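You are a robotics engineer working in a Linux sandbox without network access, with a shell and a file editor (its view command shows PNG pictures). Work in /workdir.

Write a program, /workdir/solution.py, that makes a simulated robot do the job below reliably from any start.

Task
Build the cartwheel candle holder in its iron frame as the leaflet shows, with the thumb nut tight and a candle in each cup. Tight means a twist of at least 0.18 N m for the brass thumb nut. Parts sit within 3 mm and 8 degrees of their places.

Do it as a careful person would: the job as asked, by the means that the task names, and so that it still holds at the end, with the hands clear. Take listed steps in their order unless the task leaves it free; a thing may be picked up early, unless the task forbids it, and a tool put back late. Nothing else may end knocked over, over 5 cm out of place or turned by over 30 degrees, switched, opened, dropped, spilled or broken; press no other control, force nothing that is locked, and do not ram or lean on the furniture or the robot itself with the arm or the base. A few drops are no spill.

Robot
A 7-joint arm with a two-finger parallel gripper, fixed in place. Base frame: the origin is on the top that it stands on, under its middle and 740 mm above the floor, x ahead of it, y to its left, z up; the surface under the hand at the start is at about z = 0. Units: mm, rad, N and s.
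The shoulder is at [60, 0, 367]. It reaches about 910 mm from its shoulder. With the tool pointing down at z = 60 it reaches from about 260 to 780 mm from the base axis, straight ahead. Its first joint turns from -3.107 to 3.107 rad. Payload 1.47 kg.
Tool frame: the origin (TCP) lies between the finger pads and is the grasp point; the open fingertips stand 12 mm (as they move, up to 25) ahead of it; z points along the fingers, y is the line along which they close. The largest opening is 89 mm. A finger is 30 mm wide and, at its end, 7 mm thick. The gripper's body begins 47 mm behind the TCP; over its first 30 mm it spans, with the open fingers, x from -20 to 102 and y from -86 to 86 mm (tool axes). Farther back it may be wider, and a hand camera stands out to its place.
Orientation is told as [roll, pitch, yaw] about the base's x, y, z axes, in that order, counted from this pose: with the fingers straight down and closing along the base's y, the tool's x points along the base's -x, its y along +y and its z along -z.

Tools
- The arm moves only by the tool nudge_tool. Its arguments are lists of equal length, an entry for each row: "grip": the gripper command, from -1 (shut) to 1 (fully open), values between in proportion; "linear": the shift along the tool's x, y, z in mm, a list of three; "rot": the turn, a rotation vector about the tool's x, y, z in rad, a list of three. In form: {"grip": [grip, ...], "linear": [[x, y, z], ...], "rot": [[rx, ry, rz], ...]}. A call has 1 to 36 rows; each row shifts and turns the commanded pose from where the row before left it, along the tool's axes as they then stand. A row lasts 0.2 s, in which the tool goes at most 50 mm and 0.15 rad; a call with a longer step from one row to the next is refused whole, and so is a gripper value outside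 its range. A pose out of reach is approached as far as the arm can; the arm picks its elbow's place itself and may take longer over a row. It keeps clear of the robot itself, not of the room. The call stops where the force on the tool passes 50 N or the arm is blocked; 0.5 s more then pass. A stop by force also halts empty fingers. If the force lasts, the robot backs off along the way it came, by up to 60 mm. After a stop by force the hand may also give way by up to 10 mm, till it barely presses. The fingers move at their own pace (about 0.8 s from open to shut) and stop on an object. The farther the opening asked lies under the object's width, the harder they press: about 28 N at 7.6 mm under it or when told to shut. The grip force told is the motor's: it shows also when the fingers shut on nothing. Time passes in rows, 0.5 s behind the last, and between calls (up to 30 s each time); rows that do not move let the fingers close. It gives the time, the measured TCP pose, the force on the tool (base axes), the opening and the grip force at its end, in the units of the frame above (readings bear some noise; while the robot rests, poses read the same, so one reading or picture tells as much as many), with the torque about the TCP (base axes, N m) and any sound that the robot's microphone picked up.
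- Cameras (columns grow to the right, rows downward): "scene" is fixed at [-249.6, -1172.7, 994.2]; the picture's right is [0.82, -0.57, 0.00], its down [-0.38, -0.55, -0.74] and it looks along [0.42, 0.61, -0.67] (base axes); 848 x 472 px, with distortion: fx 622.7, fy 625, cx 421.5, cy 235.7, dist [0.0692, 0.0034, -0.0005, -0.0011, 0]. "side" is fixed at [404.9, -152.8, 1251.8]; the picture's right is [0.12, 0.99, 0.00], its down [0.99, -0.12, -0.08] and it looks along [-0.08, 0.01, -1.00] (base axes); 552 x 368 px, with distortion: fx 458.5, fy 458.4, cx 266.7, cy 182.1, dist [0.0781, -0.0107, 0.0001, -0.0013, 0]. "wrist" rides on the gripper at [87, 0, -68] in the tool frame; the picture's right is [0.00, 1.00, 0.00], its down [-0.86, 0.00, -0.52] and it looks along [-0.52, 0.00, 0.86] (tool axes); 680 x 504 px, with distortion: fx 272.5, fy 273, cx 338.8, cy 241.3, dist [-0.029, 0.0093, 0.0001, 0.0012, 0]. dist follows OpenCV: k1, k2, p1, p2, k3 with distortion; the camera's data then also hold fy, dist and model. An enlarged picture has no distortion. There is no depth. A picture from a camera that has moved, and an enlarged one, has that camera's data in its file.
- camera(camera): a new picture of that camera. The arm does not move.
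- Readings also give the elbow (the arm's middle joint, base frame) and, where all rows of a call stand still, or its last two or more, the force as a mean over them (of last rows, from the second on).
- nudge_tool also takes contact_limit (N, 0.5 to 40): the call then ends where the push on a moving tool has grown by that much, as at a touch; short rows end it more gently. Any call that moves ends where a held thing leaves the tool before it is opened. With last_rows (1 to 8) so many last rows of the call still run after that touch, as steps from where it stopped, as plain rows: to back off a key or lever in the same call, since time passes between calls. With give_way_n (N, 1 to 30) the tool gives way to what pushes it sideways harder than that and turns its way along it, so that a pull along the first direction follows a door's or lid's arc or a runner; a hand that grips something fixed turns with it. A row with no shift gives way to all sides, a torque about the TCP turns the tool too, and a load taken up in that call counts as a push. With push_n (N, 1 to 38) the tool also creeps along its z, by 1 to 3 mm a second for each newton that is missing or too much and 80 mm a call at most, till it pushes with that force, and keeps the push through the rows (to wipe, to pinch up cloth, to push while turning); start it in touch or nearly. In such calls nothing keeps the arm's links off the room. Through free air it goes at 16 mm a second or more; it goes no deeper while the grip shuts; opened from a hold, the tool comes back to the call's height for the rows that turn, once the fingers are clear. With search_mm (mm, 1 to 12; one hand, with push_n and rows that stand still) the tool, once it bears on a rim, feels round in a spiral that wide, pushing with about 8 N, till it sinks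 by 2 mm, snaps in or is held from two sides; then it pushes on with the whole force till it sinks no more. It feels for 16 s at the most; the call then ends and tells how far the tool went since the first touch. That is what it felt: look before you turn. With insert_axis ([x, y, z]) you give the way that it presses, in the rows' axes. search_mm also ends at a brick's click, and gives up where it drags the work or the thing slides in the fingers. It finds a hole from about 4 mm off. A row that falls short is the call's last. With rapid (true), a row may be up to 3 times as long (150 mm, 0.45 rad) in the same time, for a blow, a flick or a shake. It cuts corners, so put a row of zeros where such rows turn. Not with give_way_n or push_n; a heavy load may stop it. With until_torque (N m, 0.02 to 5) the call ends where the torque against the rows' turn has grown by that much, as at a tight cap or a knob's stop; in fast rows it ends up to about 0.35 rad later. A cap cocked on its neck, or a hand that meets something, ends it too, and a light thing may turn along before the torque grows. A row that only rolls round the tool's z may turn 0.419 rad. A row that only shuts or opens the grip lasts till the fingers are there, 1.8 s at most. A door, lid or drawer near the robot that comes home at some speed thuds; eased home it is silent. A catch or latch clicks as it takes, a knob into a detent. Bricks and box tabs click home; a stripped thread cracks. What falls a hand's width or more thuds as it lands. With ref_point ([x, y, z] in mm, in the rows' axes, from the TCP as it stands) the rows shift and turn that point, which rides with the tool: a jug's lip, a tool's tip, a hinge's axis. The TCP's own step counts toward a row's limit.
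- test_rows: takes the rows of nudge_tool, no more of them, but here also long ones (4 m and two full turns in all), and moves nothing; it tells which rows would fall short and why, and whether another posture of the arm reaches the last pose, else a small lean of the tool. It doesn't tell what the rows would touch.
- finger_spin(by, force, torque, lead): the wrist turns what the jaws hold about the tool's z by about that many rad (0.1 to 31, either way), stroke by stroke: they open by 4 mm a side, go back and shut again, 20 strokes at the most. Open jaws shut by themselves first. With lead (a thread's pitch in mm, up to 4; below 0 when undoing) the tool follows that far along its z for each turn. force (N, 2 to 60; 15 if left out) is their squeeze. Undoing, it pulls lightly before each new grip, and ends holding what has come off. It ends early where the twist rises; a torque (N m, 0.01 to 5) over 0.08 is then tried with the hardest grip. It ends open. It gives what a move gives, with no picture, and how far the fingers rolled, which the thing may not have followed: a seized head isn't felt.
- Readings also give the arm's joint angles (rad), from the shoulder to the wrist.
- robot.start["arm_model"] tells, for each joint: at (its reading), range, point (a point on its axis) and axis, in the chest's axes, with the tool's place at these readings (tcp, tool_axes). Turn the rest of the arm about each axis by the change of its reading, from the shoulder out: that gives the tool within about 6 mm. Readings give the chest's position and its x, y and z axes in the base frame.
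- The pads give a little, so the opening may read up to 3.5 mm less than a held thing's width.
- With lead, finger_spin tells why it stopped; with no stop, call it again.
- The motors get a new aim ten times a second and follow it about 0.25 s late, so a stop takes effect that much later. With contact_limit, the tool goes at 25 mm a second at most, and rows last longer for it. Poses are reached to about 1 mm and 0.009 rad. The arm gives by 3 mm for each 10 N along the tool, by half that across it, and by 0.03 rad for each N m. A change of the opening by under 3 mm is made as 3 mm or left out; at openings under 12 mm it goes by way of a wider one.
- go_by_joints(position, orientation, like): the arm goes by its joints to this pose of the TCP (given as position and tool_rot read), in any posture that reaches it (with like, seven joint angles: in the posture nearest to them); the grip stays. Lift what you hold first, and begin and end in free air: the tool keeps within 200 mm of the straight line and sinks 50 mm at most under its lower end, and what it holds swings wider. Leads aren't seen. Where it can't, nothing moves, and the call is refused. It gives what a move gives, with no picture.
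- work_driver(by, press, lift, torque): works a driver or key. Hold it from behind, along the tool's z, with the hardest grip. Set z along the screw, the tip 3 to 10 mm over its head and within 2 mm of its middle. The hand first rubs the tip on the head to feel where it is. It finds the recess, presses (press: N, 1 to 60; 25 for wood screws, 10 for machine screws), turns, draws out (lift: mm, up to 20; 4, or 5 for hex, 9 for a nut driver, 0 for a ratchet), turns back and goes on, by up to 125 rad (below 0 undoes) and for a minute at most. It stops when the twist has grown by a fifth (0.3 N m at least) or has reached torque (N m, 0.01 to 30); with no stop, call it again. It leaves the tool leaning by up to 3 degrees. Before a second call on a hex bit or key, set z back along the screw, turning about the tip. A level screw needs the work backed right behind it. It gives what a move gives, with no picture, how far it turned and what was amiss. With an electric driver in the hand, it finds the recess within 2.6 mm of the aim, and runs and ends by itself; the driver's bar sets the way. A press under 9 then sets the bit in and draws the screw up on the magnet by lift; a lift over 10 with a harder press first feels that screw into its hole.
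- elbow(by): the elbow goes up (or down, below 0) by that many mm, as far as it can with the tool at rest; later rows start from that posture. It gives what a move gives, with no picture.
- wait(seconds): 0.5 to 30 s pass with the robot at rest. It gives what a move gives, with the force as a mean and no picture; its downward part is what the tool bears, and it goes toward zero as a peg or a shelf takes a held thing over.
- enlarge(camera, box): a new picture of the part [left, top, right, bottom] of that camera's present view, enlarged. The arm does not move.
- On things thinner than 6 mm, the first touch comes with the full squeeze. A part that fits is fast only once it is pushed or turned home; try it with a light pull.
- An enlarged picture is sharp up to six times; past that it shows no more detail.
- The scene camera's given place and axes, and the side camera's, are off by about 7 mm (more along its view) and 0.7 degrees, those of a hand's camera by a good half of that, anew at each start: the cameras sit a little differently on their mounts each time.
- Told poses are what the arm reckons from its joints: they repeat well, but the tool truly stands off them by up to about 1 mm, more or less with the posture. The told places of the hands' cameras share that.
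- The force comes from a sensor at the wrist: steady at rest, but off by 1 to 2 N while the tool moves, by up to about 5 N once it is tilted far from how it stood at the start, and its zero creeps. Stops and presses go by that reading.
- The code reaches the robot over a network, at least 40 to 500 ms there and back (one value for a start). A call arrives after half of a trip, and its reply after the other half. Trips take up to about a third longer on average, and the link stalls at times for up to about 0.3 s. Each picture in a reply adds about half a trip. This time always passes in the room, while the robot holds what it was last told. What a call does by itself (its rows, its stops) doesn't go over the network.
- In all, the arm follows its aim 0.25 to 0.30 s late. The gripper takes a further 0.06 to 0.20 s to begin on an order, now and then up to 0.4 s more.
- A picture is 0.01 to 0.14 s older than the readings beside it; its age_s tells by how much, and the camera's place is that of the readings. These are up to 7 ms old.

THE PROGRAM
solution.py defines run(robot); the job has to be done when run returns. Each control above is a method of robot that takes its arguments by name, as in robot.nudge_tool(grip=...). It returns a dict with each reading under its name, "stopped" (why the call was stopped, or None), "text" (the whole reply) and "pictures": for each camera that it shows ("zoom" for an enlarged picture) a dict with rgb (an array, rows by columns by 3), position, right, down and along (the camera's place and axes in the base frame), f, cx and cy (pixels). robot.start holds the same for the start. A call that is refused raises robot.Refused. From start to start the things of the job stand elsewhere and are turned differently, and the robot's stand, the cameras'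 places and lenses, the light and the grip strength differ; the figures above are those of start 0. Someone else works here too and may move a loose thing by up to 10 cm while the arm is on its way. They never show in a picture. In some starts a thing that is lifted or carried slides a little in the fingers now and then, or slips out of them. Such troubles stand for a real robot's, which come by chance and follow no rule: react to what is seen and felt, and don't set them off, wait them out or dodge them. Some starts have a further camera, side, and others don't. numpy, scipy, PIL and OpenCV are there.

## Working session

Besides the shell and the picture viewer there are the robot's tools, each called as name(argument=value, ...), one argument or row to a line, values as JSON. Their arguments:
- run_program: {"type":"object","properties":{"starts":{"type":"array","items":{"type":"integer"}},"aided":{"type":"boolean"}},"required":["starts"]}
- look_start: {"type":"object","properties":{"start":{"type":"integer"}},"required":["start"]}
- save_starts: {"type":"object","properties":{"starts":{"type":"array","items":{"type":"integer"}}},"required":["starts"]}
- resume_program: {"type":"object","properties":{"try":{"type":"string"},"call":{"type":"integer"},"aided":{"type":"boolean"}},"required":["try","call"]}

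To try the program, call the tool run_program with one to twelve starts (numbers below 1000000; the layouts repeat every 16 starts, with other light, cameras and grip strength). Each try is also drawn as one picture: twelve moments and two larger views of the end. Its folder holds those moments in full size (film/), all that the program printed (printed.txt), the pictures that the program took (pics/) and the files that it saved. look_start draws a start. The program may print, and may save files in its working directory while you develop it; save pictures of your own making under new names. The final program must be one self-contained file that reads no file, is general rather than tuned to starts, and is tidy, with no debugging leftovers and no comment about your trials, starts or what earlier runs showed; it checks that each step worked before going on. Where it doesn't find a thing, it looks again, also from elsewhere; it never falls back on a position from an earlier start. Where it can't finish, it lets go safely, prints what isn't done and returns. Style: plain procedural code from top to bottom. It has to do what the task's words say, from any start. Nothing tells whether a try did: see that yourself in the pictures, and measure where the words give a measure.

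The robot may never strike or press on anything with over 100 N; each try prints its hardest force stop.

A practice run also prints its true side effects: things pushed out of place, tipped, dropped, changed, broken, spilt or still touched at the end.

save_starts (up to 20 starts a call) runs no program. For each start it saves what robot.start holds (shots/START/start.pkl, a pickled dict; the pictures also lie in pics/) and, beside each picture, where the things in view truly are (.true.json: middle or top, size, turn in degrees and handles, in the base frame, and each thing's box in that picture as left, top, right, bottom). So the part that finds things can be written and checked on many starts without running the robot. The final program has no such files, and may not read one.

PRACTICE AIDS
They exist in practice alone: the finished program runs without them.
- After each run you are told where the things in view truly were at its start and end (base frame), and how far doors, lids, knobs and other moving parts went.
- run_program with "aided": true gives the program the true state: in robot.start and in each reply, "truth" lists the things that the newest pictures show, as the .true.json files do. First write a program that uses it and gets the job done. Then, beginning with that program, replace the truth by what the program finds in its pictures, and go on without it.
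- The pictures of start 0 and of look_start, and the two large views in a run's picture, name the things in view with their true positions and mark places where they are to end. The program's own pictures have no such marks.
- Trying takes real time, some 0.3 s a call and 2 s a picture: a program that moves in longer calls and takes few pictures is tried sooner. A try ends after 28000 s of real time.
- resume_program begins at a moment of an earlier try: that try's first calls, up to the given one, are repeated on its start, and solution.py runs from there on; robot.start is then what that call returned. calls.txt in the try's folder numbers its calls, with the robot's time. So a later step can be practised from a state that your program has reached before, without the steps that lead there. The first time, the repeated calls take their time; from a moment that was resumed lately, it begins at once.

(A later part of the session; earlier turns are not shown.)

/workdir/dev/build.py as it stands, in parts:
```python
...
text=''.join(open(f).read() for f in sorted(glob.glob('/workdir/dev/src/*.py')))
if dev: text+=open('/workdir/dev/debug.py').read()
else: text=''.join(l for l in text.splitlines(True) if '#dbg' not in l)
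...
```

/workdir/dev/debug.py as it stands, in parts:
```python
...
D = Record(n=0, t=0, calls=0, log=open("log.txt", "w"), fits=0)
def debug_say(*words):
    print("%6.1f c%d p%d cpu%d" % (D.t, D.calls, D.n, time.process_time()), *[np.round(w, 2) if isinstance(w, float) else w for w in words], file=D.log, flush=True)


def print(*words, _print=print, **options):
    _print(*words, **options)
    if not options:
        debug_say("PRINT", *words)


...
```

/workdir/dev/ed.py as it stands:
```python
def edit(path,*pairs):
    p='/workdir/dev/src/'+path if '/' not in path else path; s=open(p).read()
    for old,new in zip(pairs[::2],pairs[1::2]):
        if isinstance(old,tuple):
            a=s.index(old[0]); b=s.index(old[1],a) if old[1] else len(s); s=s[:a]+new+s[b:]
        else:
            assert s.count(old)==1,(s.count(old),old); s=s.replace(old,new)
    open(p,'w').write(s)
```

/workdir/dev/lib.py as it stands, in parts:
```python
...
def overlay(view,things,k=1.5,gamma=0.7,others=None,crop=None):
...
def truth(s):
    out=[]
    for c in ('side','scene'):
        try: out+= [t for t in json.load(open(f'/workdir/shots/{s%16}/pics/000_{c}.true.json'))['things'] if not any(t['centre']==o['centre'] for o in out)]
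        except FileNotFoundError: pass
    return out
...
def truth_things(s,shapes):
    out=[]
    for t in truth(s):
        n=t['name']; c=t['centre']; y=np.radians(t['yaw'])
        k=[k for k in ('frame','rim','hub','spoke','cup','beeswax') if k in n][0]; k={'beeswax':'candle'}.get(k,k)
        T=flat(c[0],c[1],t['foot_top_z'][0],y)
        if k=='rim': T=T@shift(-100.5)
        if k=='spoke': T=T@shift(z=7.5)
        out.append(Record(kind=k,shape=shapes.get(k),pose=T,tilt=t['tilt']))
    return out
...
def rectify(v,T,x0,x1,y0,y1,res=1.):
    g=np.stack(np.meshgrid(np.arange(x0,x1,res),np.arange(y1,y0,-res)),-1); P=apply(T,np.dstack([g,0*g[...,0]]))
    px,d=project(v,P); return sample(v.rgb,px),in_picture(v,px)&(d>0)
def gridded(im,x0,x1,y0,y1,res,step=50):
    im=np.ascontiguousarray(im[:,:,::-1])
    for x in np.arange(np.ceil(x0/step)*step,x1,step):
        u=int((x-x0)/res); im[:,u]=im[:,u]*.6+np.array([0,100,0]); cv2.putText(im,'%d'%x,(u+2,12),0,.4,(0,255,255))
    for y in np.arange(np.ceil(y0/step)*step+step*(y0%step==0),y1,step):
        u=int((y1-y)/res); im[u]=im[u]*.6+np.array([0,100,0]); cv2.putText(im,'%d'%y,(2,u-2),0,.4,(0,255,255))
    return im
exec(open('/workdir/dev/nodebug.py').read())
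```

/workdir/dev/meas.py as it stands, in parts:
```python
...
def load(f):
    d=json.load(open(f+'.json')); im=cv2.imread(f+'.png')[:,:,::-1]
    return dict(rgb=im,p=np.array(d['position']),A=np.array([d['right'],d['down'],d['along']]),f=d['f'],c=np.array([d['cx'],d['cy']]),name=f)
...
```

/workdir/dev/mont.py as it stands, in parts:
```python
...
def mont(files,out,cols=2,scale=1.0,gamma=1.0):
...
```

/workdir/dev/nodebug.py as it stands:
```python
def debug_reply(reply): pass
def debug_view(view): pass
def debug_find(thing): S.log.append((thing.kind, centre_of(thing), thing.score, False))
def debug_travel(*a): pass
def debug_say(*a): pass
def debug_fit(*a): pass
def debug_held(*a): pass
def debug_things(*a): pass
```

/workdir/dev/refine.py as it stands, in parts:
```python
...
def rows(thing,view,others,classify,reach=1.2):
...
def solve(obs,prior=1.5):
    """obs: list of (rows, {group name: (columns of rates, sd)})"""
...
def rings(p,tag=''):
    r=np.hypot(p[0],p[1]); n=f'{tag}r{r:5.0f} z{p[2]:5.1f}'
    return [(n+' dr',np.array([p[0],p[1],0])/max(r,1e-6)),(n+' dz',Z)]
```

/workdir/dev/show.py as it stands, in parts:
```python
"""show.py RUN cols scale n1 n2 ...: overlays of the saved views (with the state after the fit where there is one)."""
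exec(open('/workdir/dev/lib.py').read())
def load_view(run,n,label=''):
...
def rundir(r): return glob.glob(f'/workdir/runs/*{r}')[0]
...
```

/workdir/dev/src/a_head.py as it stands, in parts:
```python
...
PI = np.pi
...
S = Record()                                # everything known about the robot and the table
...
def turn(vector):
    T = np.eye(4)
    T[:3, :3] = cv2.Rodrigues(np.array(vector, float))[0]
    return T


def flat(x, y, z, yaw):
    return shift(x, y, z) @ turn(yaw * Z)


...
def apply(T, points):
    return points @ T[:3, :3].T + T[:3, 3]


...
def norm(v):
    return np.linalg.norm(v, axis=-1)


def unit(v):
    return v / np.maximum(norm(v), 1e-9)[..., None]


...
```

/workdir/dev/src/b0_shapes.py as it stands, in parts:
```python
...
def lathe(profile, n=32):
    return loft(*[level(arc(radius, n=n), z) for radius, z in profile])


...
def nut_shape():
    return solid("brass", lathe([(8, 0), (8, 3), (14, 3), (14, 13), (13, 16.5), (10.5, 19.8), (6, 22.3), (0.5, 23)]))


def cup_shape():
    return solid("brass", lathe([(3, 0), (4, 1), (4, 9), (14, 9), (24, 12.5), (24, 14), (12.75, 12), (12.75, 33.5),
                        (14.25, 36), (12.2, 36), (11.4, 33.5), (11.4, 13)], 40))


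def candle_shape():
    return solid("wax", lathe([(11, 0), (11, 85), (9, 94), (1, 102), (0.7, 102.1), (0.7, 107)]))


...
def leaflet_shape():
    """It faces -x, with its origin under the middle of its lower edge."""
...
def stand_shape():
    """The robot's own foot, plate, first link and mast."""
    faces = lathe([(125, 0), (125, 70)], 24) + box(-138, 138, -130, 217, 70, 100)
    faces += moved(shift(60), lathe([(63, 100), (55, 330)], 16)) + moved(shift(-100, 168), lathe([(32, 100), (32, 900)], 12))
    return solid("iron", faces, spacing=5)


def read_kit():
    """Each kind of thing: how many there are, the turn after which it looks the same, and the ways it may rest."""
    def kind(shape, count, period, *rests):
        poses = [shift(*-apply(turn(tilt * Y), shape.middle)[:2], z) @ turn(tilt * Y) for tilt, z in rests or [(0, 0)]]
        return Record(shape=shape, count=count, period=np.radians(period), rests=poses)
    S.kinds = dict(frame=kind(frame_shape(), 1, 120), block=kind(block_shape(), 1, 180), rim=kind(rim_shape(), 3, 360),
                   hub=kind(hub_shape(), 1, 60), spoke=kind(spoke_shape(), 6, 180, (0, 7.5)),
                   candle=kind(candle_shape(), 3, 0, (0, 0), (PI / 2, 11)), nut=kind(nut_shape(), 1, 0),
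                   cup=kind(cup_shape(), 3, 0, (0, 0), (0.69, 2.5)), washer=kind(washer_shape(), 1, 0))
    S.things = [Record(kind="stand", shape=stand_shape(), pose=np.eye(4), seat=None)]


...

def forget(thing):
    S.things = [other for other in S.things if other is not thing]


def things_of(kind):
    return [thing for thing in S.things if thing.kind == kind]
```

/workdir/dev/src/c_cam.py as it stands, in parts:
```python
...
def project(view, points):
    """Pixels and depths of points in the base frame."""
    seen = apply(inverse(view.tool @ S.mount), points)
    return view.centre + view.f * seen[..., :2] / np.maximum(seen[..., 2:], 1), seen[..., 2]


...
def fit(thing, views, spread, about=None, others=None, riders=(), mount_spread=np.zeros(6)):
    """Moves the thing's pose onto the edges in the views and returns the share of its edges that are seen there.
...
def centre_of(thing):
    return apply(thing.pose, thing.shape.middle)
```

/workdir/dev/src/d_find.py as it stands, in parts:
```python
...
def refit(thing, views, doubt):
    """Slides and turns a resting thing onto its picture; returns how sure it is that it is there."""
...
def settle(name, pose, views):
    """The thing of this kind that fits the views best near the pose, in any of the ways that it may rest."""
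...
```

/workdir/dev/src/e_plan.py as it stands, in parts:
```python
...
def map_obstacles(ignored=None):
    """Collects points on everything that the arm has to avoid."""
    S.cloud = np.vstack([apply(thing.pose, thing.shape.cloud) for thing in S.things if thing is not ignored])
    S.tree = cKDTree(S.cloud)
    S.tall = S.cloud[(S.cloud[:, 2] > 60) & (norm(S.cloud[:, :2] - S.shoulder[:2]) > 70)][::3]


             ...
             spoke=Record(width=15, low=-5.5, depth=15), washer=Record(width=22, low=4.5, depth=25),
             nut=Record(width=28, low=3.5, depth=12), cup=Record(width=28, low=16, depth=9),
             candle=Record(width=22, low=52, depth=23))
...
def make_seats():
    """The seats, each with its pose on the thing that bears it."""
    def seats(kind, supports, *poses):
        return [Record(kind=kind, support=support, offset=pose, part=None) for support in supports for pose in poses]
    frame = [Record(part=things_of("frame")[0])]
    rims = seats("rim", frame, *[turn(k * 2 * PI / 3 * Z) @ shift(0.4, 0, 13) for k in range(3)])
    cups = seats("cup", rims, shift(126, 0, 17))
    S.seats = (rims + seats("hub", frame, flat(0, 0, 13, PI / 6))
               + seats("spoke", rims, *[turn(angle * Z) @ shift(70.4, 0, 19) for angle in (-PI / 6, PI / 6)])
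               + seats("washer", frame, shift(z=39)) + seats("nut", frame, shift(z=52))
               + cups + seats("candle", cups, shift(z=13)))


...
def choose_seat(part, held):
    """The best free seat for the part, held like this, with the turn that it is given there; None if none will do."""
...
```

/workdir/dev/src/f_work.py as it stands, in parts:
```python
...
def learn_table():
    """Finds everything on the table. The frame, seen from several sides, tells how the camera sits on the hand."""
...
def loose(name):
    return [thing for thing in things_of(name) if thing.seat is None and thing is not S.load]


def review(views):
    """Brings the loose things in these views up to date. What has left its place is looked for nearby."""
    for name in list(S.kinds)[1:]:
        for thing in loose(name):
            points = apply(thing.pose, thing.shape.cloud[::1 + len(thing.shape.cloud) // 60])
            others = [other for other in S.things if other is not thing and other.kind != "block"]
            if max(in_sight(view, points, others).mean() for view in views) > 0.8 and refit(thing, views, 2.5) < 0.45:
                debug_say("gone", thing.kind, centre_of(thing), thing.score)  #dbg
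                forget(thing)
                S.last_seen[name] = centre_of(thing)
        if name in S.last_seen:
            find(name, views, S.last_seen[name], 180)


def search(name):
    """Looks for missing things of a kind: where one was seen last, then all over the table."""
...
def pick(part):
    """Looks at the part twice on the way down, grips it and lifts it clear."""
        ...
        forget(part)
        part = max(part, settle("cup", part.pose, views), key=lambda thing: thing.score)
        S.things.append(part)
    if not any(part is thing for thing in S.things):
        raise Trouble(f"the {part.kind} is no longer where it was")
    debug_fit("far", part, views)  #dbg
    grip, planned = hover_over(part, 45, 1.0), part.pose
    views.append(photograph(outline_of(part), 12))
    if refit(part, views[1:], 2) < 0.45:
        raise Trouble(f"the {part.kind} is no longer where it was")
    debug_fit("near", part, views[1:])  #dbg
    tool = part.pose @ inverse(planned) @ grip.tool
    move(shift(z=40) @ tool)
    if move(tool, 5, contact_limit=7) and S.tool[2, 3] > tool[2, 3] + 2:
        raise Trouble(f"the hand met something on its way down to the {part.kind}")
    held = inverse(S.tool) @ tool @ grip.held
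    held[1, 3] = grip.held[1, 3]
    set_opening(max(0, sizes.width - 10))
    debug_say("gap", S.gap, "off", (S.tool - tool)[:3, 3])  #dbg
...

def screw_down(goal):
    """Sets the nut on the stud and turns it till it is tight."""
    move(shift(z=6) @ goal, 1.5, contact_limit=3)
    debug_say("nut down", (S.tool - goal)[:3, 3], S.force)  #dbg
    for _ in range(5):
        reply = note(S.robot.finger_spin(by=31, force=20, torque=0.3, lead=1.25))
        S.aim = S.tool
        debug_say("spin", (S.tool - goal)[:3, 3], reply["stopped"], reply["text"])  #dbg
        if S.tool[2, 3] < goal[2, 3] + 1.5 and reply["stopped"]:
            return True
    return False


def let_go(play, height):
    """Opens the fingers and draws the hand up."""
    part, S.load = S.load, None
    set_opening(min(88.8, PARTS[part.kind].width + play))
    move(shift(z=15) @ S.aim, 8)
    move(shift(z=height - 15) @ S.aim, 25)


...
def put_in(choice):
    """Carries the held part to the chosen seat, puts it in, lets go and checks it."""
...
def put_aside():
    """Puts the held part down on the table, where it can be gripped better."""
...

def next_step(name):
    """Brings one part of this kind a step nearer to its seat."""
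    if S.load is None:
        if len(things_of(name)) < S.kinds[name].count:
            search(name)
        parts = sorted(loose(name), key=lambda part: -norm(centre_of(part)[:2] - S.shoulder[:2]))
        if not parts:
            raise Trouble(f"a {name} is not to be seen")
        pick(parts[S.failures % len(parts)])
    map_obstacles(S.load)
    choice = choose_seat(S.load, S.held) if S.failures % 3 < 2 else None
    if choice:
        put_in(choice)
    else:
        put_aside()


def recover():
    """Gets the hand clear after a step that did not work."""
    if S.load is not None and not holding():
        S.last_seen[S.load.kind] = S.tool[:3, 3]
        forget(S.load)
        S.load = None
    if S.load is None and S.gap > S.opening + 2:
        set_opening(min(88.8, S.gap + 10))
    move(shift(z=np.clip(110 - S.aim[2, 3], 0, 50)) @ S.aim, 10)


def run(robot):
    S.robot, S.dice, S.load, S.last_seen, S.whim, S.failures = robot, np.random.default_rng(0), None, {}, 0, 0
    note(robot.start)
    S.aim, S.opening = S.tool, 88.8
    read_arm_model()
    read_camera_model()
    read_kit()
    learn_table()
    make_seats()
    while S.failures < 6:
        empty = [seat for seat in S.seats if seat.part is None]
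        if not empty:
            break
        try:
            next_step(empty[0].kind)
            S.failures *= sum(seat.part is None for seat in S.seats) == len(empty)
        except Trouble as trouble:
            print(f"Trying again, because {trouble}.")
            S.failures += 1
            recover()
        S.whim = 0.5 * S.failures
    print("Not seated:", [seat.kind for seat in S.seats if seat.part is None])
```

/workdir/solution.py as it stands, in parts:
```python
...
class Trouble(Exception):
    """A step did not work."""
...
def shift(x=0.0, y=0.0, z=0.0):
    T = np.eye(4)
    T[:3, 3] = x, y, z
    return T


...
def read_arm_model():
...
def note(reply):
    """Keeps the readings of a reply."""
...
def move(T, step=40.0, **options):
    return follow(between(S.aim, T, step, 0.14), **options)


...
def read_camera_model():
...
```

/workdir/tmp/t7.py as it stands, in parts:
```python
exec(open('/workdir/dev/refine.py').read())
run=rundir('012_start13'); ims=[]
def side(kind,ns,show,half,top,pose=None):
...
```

View /workdir/tmp/m.png

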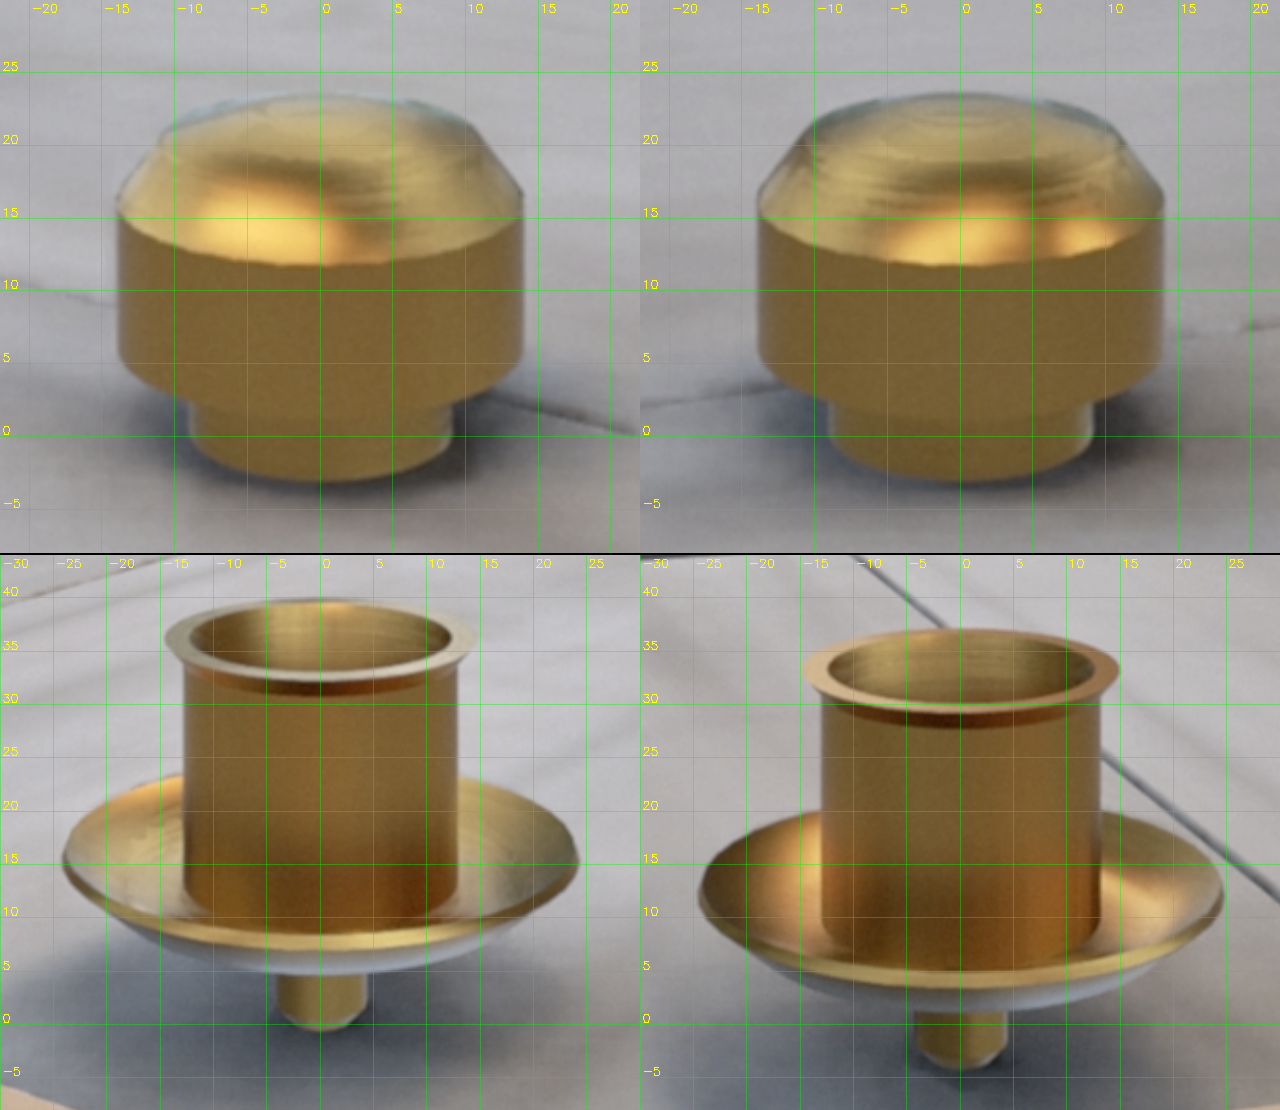

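```bash
cd /workdir && export OMP_NUM_THREADS=1 && python3 - <<'E'
exec(open('/workdir/dev/ed.py').read())
edit('b0_shapes.py','lathe([(8, 0), (8, 3), (14, 3), (14, 13), (13, 16.5), (10.5, 19.8), (6, 22.3), (0.5, 23)]))','lathe([(9, 0), (9, 6), (14, 6), (14, 16), (10.5, 20.3), (5.5, 22.3), (0.5, 23)], 40))',
'''lathe([(3, 0), (4, 1), (4, 9), (14, 9), (24, 12.5), (24, 14), (12.75, 12), (12.75, 33.5),
                        (14.25, 36), (12.2, 36), (11.4, 33.5), (11.4, 13)], 40))''','''lathe([(3, 0), (4.2, 1.5), (4.2, 10), (14, 10), (23.4, 14.5), (24.1, 16), (12.9, 12), (12.9, 34),
                                 (14.6, 36), (12.3, 36), (11.4, 33), (11.4, 13)], 40))''')
E
cat > tmp/t8.py <<'E'
exec(open('/workdir/dev/refine.py').read())
run=rundir('012_start13'); ims=[]
def get(kind,ns,upright=True):
    V=[load_view(run,n) for n in ns]
    t=min(things_of(kind),key=lambda t:norm(project(V[0],centre_of(t))[0]-[340,252]))
    if upright: t.pose=flat(*centre_of(t)[:2],t.pose[2,3] if kind=='candle' else 0,0)
    else:
        forget(t); t=settle('cup',t.pose,V[:2]); S.things.append(t)
    fit(t,V,[2,2,0,0,0,0] if upright else [2,2,1,.05,.05,.05]); p=t.pose; obs=[]
    if not upright: print('tilt',np.arccos(p[2,2]),'z',p[2,3],apply(p,t.shape.cloud)[:,2].min())
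    for n,v in zip(ns,V):
        t.pose=p; sp=[1,1,1,0,0,0]; fit(t,[v],sp); print(n,(t.pose-p)[:3,3],end='; ')
        def cl(q):
            r=np.hypot(q[0],q[1]); prof=PROF[kind]; d=[np.hypot(r-a,q[2]-b) for a,b in prof]; k=int(np.argmin(d))
            if d[k]<.15: return rings(np.r_[q[:2]*prof[k][0]/r,prof[k][1]])
            return [(f'wall {r:.1f}',np.r_[q[:2]/r,0])] if any(abs(r-a)<.01 for a,b in prof) else []
        o=rows(t,v,[x for x in S.things if x is not t],cl,.8)
        if o: obs.append((o,{n:(range(3),[1,1,1])}))
        if n in SHOW: ims.append(overlay(v,[t],k=.8,others=S.things))
    print()
    return obs
import re
src=open('/workdir/dev/src/b0_shapes.py').read()
PROF={k:eval(re.search(r'def %s_shape.*?lathe\((\[.*?\])'%k,src,re.S).group(1)) for k in ('nut','cup','washer','candle')}
SHOW=[15,19,45,49,33,31,53,57,27]
for kind,sets in (('nut',[(range(13,21),1)]),('washer',[(range(21,29),1)]),('cup',[(range(43,51),1),(range(37,43),1),(range(29,37),0)]),('candle',[(range(51,59),1)])):
    res=solve(sum([get(kind,list(ns),u) for ns,u in sets],[]),.7); print(kind)
    print('; '.join(n.replace('  ','')+' %.2f(%.2f)'%res[n] for n in sorted(k for k in res if isinstance(k,str)) if res[n][1]<.5))
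mont(ims,'tmp/m.png',3)
E
python3 tmp/t8.py
```

```text
13 [ 0.51 -0.08  1.45]; 14 [-0.12 -1.33  0.96]; 15 [-0.56 -0.9   1.28]; 16 [-0.57 -0.17  1.27]; 17 [-0.76 -1.65  0.86]; 18 [-0.43 -0.48  1.32]; 19 [-0.39 -1.    0.3 ]; 20 [ 0.02 -0.32  0.41]; 
nut
r5 z 22.3 dz -0.68(0.22); r6 z 22.3 dz -0.72(0.20); r9 z0.0 dr 0.03(0.06); r9 z0.0 dz -0.06(0.09); r 10 z 20.3 dr 0.30(0.16); r 10 z 20.3 dz -0.25(0.12); r 11 z 20.3 dr 0.20(0.36); r 11 z 20.3 dz -0.19(0.26); r 14 z6.0 dr -0.06(0.04); r 14 z6.0 dz -0.16(0.08); r 14 z 16.0 dr 0.02(0.03); r 14 z 16.0 dz -0.10(0.06); wall 14.0 -0.06(0.03); wall 9.0 0.03(0.11)
21 [-0.17 -0.42  0.89]; 22 [-0.06  0.4   1.03]; 23 [-0.27 -0.68  0.82]; 24 [-0.63  0.06  0.86]; 25 [ 1.03 -0.38  0.47]; 26 [-0.41  0.4   0.43]; 27 [ 1.06 -0.35  0.19]; 28 [ 0.86 -0.24  0.34]; 
washer
r4 z0.5 dr 0.12(0.04); r4 z0.5 dz -0.45(0.27); r4 z 13.0 dr -0.04(0.02); r4 z 13.0 dz 0.06(0.22); r5 z0.5 dr 0.02(0.08); r5 z 13.0 dr -0.05(0.05); r5 z 13.0 dz 0.07(0.23); r 11 z3.0 dr -0.03(0.04); r 11 z3.0 dz 0.02(0.23); r 11 z 13.0 dr 0.08(0.03); r 11 z 13.0 dz -0.02(0.22); r 28 z0.0 dr -0.01(0.06); r 28 z0.0 dz 0.03(0.23); r 28 z3.0 dr 0.05(0.05); r 28 z3.0 dz -0.05(0.23); wall 11.0 -0.03(0.04); wall 28.0 -0.04(0.07)
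43 [-0.26 -1.5  -1.18]; 44 [-1.97 -0.47 -0.27]; 45 [-0.58  0.96  0.34]; 46 [-0.03  0.11  0.31]; 47 [ 0.25  0.73 -0.35]; 48 [ 0.28 -0.63 -0.26]; 49 [ 1.8  -0.31  0.95]; 50 [ 0.4  -1.54 -1.04]; 
37 [-1.3  -1.78 -1.19]; 38 [-1.47  0.1  -0.  ]; 39 [ 0.95 -0.31 -0.3 ]; 40 [ 0.7  -0.   -1.13]; 41 [1.75 0.39 1.37]; 42 [-0.17 -0.29  0.73]; 
tilt 0.694124609084669 z 2.3447511986104406 -1.4343868232937904
29 [-0.    0.2   0.47]; 30 [ 1.32 -0.14  1.06]; 31 [0.08 0.17 0.84]; 32 [ 1.25 -0.16 -0.06]; 33 [-0.01  0.06 -0.26]; 34 [ 0.12 -0.6  -0.06]; 35 [-0.06 -0.86  0.29]; 36 [ 0.12  0.59 -0.47]; 
cup
r3 z0.0 dr -0.04(0.16); r3 z0.0 dz 0.11(0.10); r4 z1.5 dr -0.44(0.11); r4 z1.5 dz -0.84(0.09); r 11 z 13.0 dr 0.30(0.03); r 11 z 13.0 dz -0.06(0.17); r 11 z 33.0 dr 0.07(0.03); r 11 z 33.0 dz -0.17(0.23); r 12 z 36.0 dr 0.00(0.01); r 12 z 36.0 dz -0.05(0.05); r 13 z 12.0 dr -0.29(0.03); r 13 z 12.0 dz 0.20(0.07); r 13 z 34.0 dr 0.37(0.10); r 13 z 34.0 dz 0.65(0.08); r 14 z 10.0 dr 0.29(0.48); r 14 z 10.0 dz 0.05(0.17); r 15 z 36.0 dr 0.10(0.02); r 15 z 36.0 dz -0.11(0.05); r 23 z 14.5 dr 0.31(0.05); r 23 z 14.5 dz 0.58(0.06); r 24 z 16.0 dr 0.01(0.02); r 24 z 16.0 dz -0.05(0.04); wall 12.9 -0.05(0.02); wall 4.2 -0.18(0.08)
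51 [-0.22  0.03 -0.59]; 52 [ 0.97 -0.54 -0.49]; 53 [2.2  0.19 0.58]; 54 [ 2.73 -1.62  0.27]; 55 [3.84 1.14 0.26]; 56 [ 3.1  -2.62 -0.3 ]; 57 [1.74 2.79 0.78]; 58 [-1.17  3.47  1.03]; 
candle
r1 z102.0 dr 0.09(0.45); r1 z102.0 dz -0.09(0.26); r1 z102.1 dr 0.07(0.02); r1 z102.1 dz -0.10(0.06); r1 z107.0 dr -0.10(0.02); r1 z107.0 dz -0.40(0.09); r9 z 94.0 dr 0.15(0.03); r9 z 94.0 dz -0.08(0.06); r 11 z 85.0 dr -0.20(0.05); r 11 z 85.0 dz 0.02(0.35); wall 0.7 -0.02(0.04); wall 11.0 -0.05(0.02)
```

View /workdir/tmp/m.png

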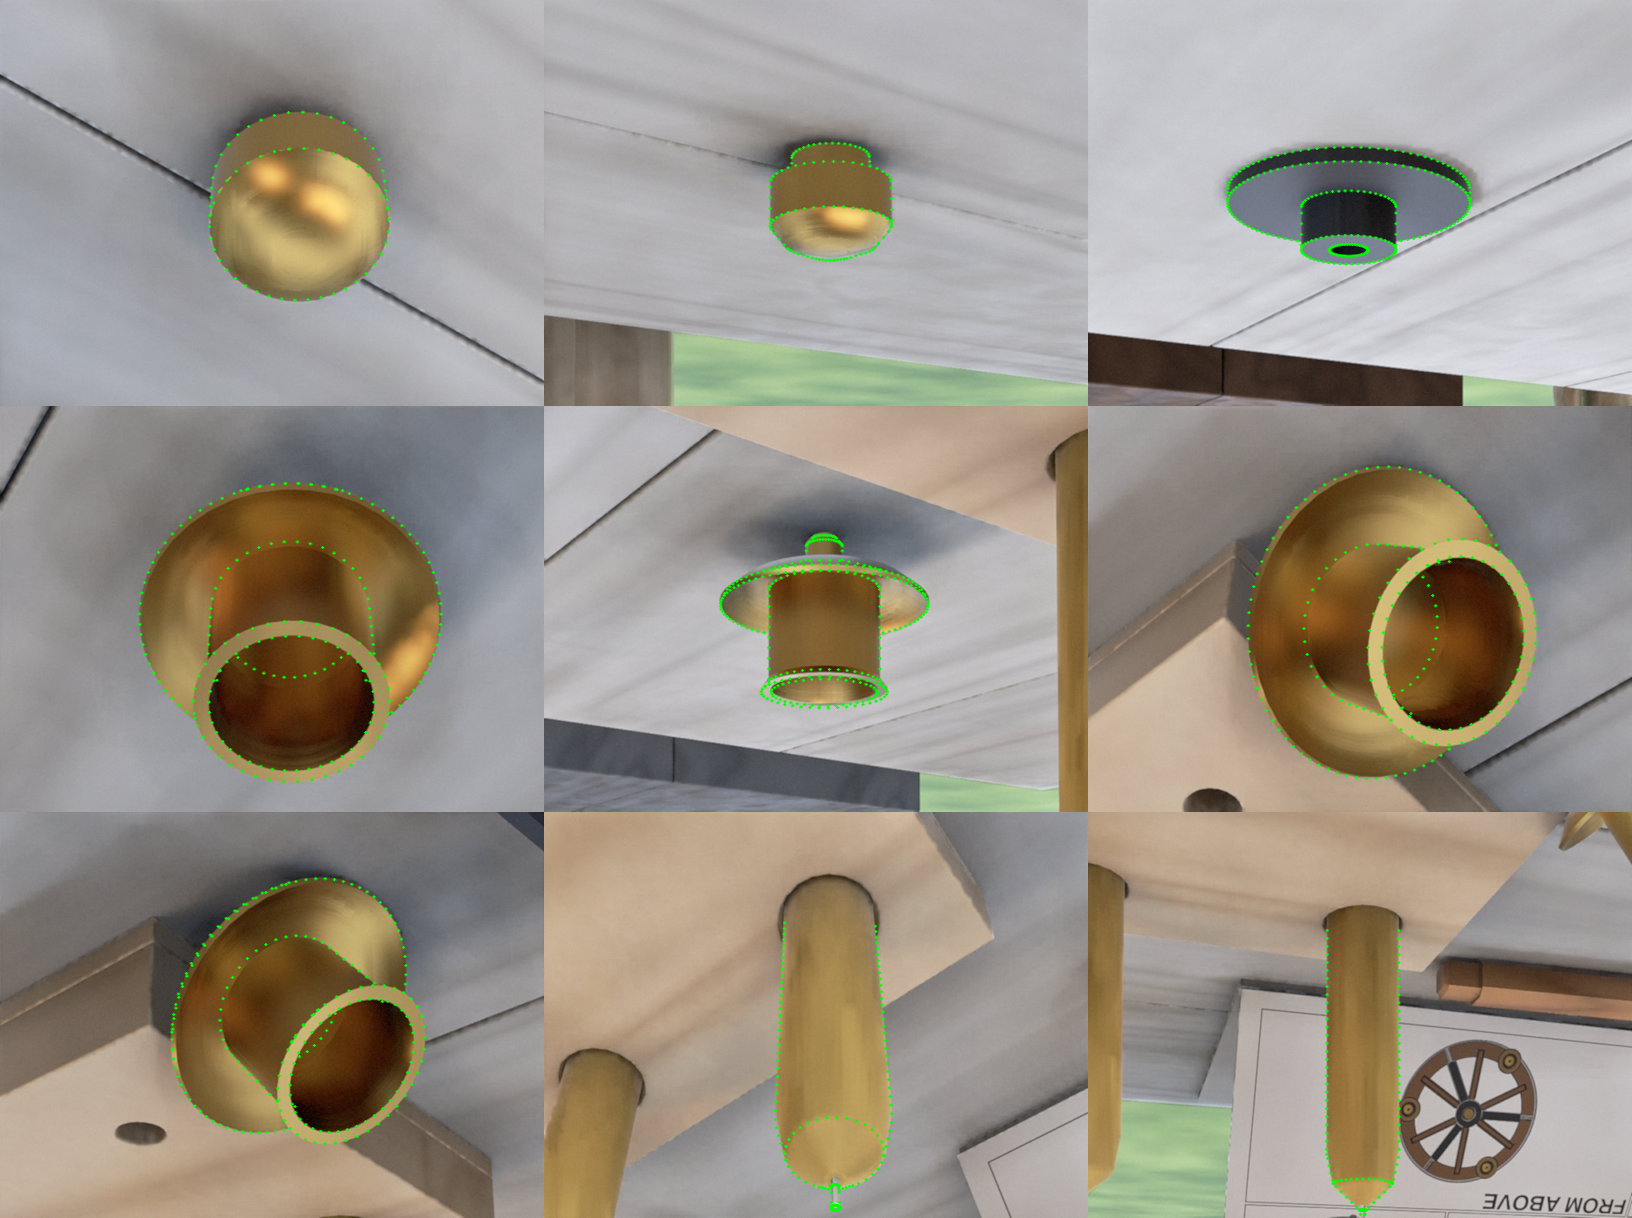

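```bash
cd /workdir && export OMP_NUM_THREADS=1 && python3 - <<'E'
exec(open('/workdir/dev/ed.py').read())
edit('b0_shapes.py','(10.5, 20.3), (5.5, 22.3), (0.5, 23)]','(10.7, 20.1), (5.5, 21.6), (0.5, 22)]',
'''(3, 0), (4.2, 1.5), (4.2, 10), (14, 10), (23.4, 14.5), (24.1, 16), (12.9, 12), (12.9, 34),
                                 (14.6, 36), (12.3, 36), (11.4, 33), (11.4, 13)]''','''(3, 0), (4, 1), (4, 10), (14, 10), (23.7, 15), (24.1, 16), (12.8, 12.2), (12.9, 34.3),
                                 (14.7, 36), (12.3, 36), (11.5, 33), (11.6, 13)]''','(0.69, 2.5)','(0.69, 2.3)')
exec(open('/workdir/dev/lib.py').read())
import collections
print(collections.Counter((t['name'],tuple(t['foot_top_z']),t['tilt']) for s in range(16) for t in truth(s) if 'cup' in t['name'] or 'bees' in t['name']))
E
cat > tmp/t9.py <<'E'
exec(open('/workdir/dev/refine.py').read())
run=rundir('012_start13'); ims=[]
ns=list(range(51,59)); V=[load_view(run,n) for n in ns]
t=min(things_of('candle'),key=lambda t:norm(project(V[0],centre_of(t))[0]-[340,252]))
fit(t,V,[2,2,0,0.02,0.02,0]); print(t.pose)
p=t.pose
for n,v in zip(ns,V):
    t.pose=p; e=(v.tool@S.mount)[:3,3]-centre_of(t); fit(t,[v],[1,1,1,0,0,0]); d=(t.pose-p)[:3,3]; print(n,d,'toward',d@unit(e))
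    if n>=55:
        t.pose=p; fit(t,[v],[.5,.5,0,0,0,0]); T=flat(*t.pose[:3,3],np.arctan2(e[1],e[0])+PI/2)@turn(PI/2*X)
        im=rectify(v,T,-25,25,-5,115,.14)[0]; im=(255*(im/255.)**.7).astype(np.uint8)
        ims.append(gridded(im,-25,25,-5,115,.14,10))
mont(ims,'tmp/m.png',4)
E
python3 tmp/t9.py
```

```text
Counter({('beeswax candle', (5.0, 107.0), 0): 48, ('brass candle cup', (0.0, 36.0), 0): 37, ('brass candle cup', (11.0, 46.0), 0): 3, ('brass candle cup', (-14.0, 47.0), 39): 2, ('brass candle cup', (-15.0, 48.0), 39): 2, ('brass candle cup', (-15.0, 50.0), 40): 1, ('brass candle cup', (-18.0, 52.0), 40): 1, ('brass candle cup', (-18.0, 52.0), 39): 1, ('brass candle cup', (-18.0, 51.0), 39): 1})
[[  0.7   -0.71   0.   541.18]
 [  0.71   0.7    0.    68.2 ]
 [ -0.01   0.     1.     5.  ]
 [  0.     0.     0.     1.  ]]
51 [-0.22  0.04 -1.  ] toward -0.9702460499339773
52 [ 0.42 -0.1   1.23] toward 1.1882018810406312
53 [2.06 0.13 0.69] toward -0.6044532164360652
54 [ 3.02 -2.01 -0.17] toward -2.1259918224717103
55 [3.32 1.07 0.32] toward -2.734397123039479
56 [ 2.48 -1.94  0.2 ] toward -2.5036430089026824
57 [1.73 2.73 0.74] toward -2.829951347284036
58 [-1.03  2.8   1.14] toward -2.4486342768876845
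```

View /workdir/tmp/m.png

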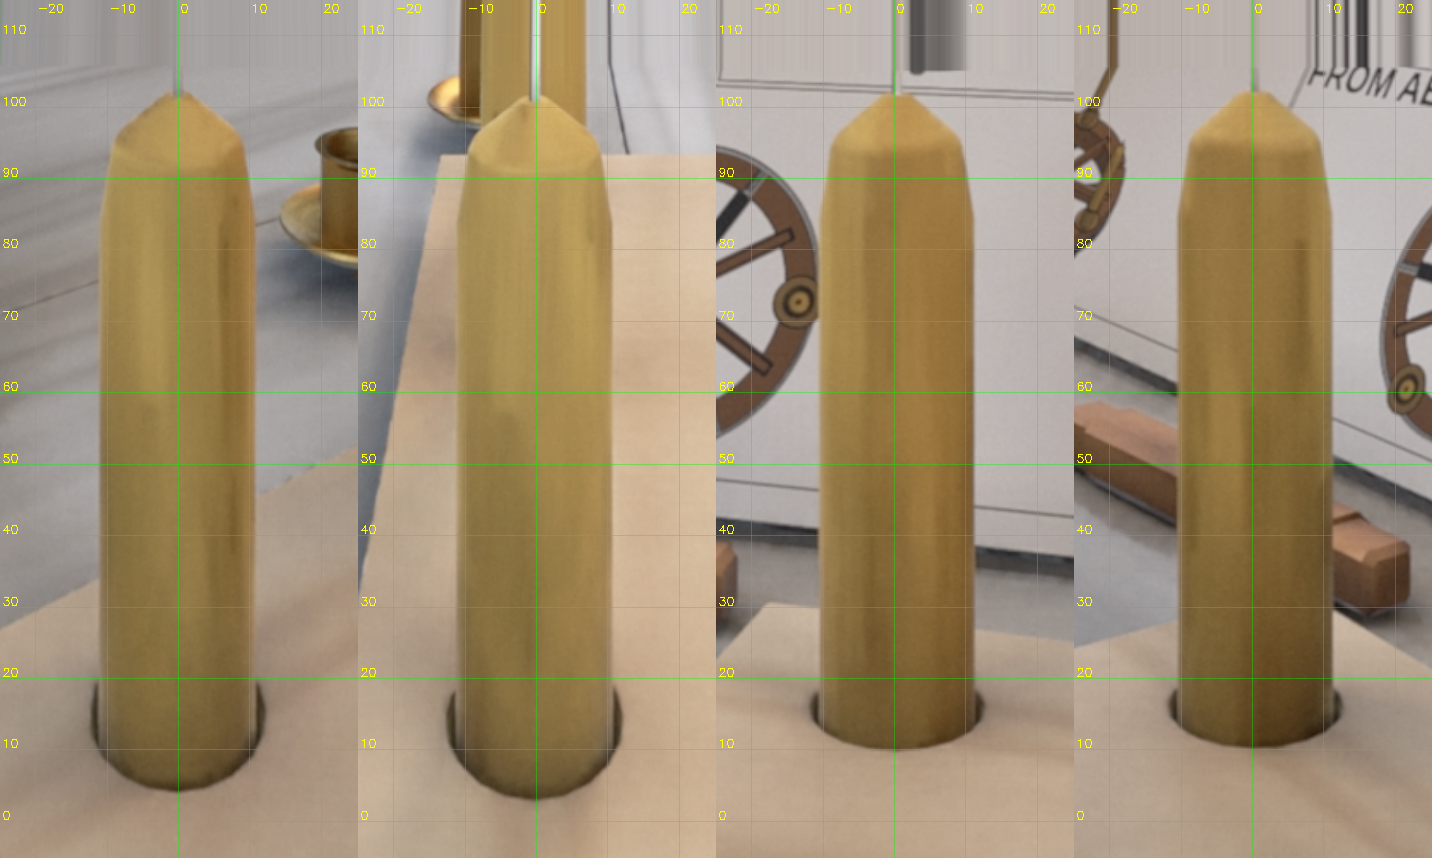

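```bash
cd /workdir && df -h . | tail -1 && python3 - <<'E'
exec(open('/workdir/dev/ed.py').read())
edit('b0_shapes.py','[(11, 0), (11, 85), (9, 94), (1, 102), (0.7, 102.1), (0.7, 107)]','[(10.9, 0), (10.9, 85), (9.05, 94), (1.2, 102), (0.7, 102.1), (0.7, 106.6)]')
edit('d_find.py','cup=11)','cup=10.5)')
edit('e_plan.py','shift(126, 0, 17)','shift(126, 0, 16.5)','nut=Record(width=28, low=3.5, depth=12), cup=Record(width=28, low=16, depth=9)','nut=Record(width=28, low=3.5, depth=12), cup=Record(width=28, low=18, depth=10)')
edit('f_work.py',
'''    if refit(part, views[1:], 2) < 0.45:
        raise Trouble''','''    if refit(part, views[1:], 2) < 0.45:
        lose(part)
        raise Trouble''',
'''                forget(thing)
                S.last_seen[name] = centre_of(thing)
''','''                lose(thing)
''',
'''def review(views):''','''def lose(thing):
    forget(thing)
    S.last_seen[thing.kind] = centre_of(thing)


def review(views):''',
('def next_step(name):','def recover():'),'''def next_step(name):
    """Brings one part of this kind a step nearer to its seat."""
    fresh = S.load is None
    if fresh:
        if len(things_of(name)) < S.kinds[name].count:
            search(name)
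        parts = sorted(loose(name), key=lambda part: -norm(centre_of(part)[:2] - S.shoulder[:2]))
        if not parts:
            raise Trouble(f"a {name} is not to be seen")
        pick(parts[S.failures // 2 % len(parts)])
    map_obstacles(S.load)
    choice = choose_seat(S.load, S.held) if fresh or S.failures % 2 == 0 else None
    if choice:
        put_in(choice)
    else:
        put_aside()


''')
s=open('/workdir/dev/src/f_work.py').read()
s=s[:s.index('def run(robot):')]+'''def build():
    """Fills the seats in the leaflet's order. The more often a step fails, the more freely it chooses its ways."""
    for _ in range(90):
        empty = [seat for seat in S.seats if seat.part is None]
        if not empty or S.failures > 11:
            break
        debug_state(empty[0].kind)  #dbg
        S.whim = 0.4 * max(0, S.failures - 1)
        try:
            next_step(empty[0].kind)
        except Trouble as trouble:
            print(f"Trying again, because {trouble}.")
            recover()
        S.failures = S.failures + 1 if all(seat.part is None for seat in empty) else 0


def run(robot):
    S.robot, S.dice, S.load, S.last_seen, S.whim, S.failures = robot, np.random.default_rng(0), None, {}, 0, 0
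    note(robot.start)
    S.aim, S.opening = S.tool, 88.8
    read_arm_model()
    read_camera_model()
    read_kit()
    learn_table()
    make_seats()
    build()
    print("Not seated:", [seat.kind for seat in S.seats if seat.part is None])
'''
open('/workdir/dev/src/f_work.py','w').write(s)
edit('f_work.py',('def screw_down(goal):','def let_go('),'''def screw_down(goal):
    """Sets the nut on the stud and turns it till it is tight."""
    debug_state("screw")  #dbg
    move(shift(z=6) @ goal, 1.5, contact_limit=3)
    debug_say("nut down", (S.tool - goal)[:3, 3], S.force, S.held)  #dbg
    for _ in range(4):
        reply = note(S.robot.finger_spin(by=31, force=20, torque=0.3, lead=1.25))
        S.aim = S.tool
        debug_say("spin", (S.tool - goal)[:3, 3], reply["stopped"], reply["text"].split("\\n")[4:6], reply["text"].split("\\n")[12:])  #dbg
        if reply["stopped"]:
            break
    return True


''')
open('/workdir/dev/debug.py','a').write('''

def debug_state(label):
    shapes = {id(k.shape): n for n, k in S.kinds.items()}
    shapes.update({id(t.shape): t.kind for t in S.things if t.kind in ("stand", "leaflet")})
    with open("s%04d_%s.pkl" % (D.calls - 1, label), "wb") as file:
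        pickler = pickle.Pickler(file)
        pickler.persistent_id = lambda o: shapes.get(id(o))
        pickler.dump(({k: v for k, v in vars(S).items() if k not in ("robot", "tree", "cloud", "tall", "kinds")}, D.n, D.calls))


def debug_load(data):
    import io
    read_kit()
    shapes = {n: k.shape for n, k in S.kinds.items()}
    shapes.update(stand=stand_shape(), leaflet=leaflet_shape())
    reader = pickle.Unpickler(io.BytesIO(data))
    reader.persistent_load = shapes.get
    state, D.n, D.calls = reader.load()
    vars(S).update(state)
''')
open('/workdir/dev/nodebug.py','a').write('\ndef debug_state(label): pass\n')
open('/workdir/dev/resume.py','w').write('''"""resume.py RUN CALL [body.py]: a solution.py that goes on from the saved state."""
import sys,glob,base64,subprocess
f=sorted(glob.glob('/workdir/runs/*%s/s%04d_*.pkl'%(sys.argv[1],int(sys.argv[2]))))[0]
body=open(sys.argv[3]).read() if len(sys.argv)>3 else 'def body():\\n    build()\\n    print("Not seated:", [seat.kind for seat in S.seats if seat.part is None])\\n'
open('/workdir/tmp/x_resume.py','w').write(body+"\\n\\ndef run(robot):\\n    import base64\\n    debug_load(base64.b64decode(%r))\\n    S.robot = robot\\n    body()\\n"%base64.b64encode(open(f,'rb').read()))
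subprocess.run(['python3','/workdir/dev/build.py','dev','/workdir/tmp/x_resume.py']); print(f)
''')
E
cat dev/ed.py; python3 dev/build.py dev
```

```text
/dev/vda        252G  2.5G   79G   4% /
def edit(path,*pairs):
    p='/workdir/dev/src/'+path if '/' not in path else path; s=open(p).read()
    for old,new in zip(pairs[::2],pairs[1::2]):
        if isinstance(old,tuple):
            a=s.index(old[0]); b=s.index(old[1],a) if old[1] else len(s); s=s[:a]+new+s[b:]
        else:
            assert s.count(old)==1,(s.count(old),old); s=s.replace(old,new)
    open(p,'w').write(s)
1461 lines
```

run_program(
  starts=[0],
)

```text
start 0: the program ran to its end; ended at 1512 s after 647 calls; force stops 0; side effects: none; picture: runs/013_start0/film.png
truly, at the start (base frame, mm): iron wheel frame middle [327.0, -168.0, 32.0], turned -5.0 degrees; curved rim piece middle [345.0, 56.0, 13.0], turned 91.0 degrees; brass candle cup middle [560.0, -526.0, 18.0], turned 137.0 degrees; beeswax candle middle [430.0, -385.0, 56.0], turned -90.0 degrees; curved rim piece middle [300.0, 132.0, 13.0], turned 90.0 degrees; brass candle cup middle [287.0, -672.0, 18.0], turned -83.0 degrees; beeswax candle middle [430.0, -465.0, 56.0], turned -90.0 degrees; curved rim piece middle [301.0, 239.0, 13.0], turned 98.0 degrees; brass candle cup middle [507.0, -435.0, 18.0], turned -172.0 degrees; beeswax candle middle [430.0, -545.0, 56.0], turned -90.0 degrees; slotted wheel hub middle [316.0, 417.0, 13.0], turned -12.0 degrees; wheel spoke middle [230.0, -355.0, 8.0], turned 0.0 degrees; wheel spoke middle [216.0, -412.0, 8.0], turned 163.0 degrees; wheel spoke middle [456.0, -648.0, 8.0], turned 76.0 degrees; wheel spoke middle [263.0, -497.0, 8.0], turned -26.0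 degrees; wheel spoke middle [76.0, -484.0, 8.0], turned -142.0 degrees
truly, at the end (base frame, mm): iron wheel frame middle [326.0, -167.0, 32.0], turned -5.0 degrees; curved rim piece middle [283.0, -77.0, 26.0], turned 116.0 degrees; brass candle cup middle [438.0, -99.0, 55.0], turned 147.0 degrees; beeswax candle middle [430.0, -385.0, 56.0], turned -90.0 degrees; curved rim piece middle [269.0, -249.0, 26.0], turned -125.0 degrees; brass candle cup middle [253.0, -271.0, 45.0], turned -71.0 degrees; beeswax candle middle [430.0, -465.0, 56.0], turned -90.0 degrees; curved rim piece middle [426.0, -174.0, 26.0], turned -4.0 degrees; brass candle cup middle [453.0, -176.0, 45.0], turned -2.0 degrees; beeswax candle middle [430.0, -545.0, 56.0], turned -90.0 degrees; slotted wheel hub middle [326.0, -167.0, 26.0], turned -66.0 degrees; wheel spoke middle [319.0, -237.0, 32.0], turned -95.0 degrees; wheel spoke middle [390.0, -137.0, 32.0], turned -154.0 degrees; wheel spoke middle [268.0, -127.0, 32.0], turned -34.0 degrees; wheel spoke middle [262.0, -197.0, 32.0], turned 25.0 degrees; wheel spoke middle [332.0, -97.0, 32.0], turned -93.0 degrees
Trying again, because the hub does not sit right.
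Trying again, because the cup does not sit right.
Trying again, because the cup does not sit right.
Trying again, because the fingers did not close well on the cup.
Trying again, because the cup is no longer where it was.
Trying again, because the cup does not sit right.
Trying again, because the hand met something on its way down to the cup.
Trying again, because the cup does not sit right.
Trying again, because the cup does not sit right.
Trying again, because the cup does not sit right.
Trying again, because the cup does not sit right.
Trying again, because the cup does not sit right.
Trying again, because the cup does not sit right.
Not seated: ['cup', 'cup', 'cup', 'candle', 'candle', 'candle']
```

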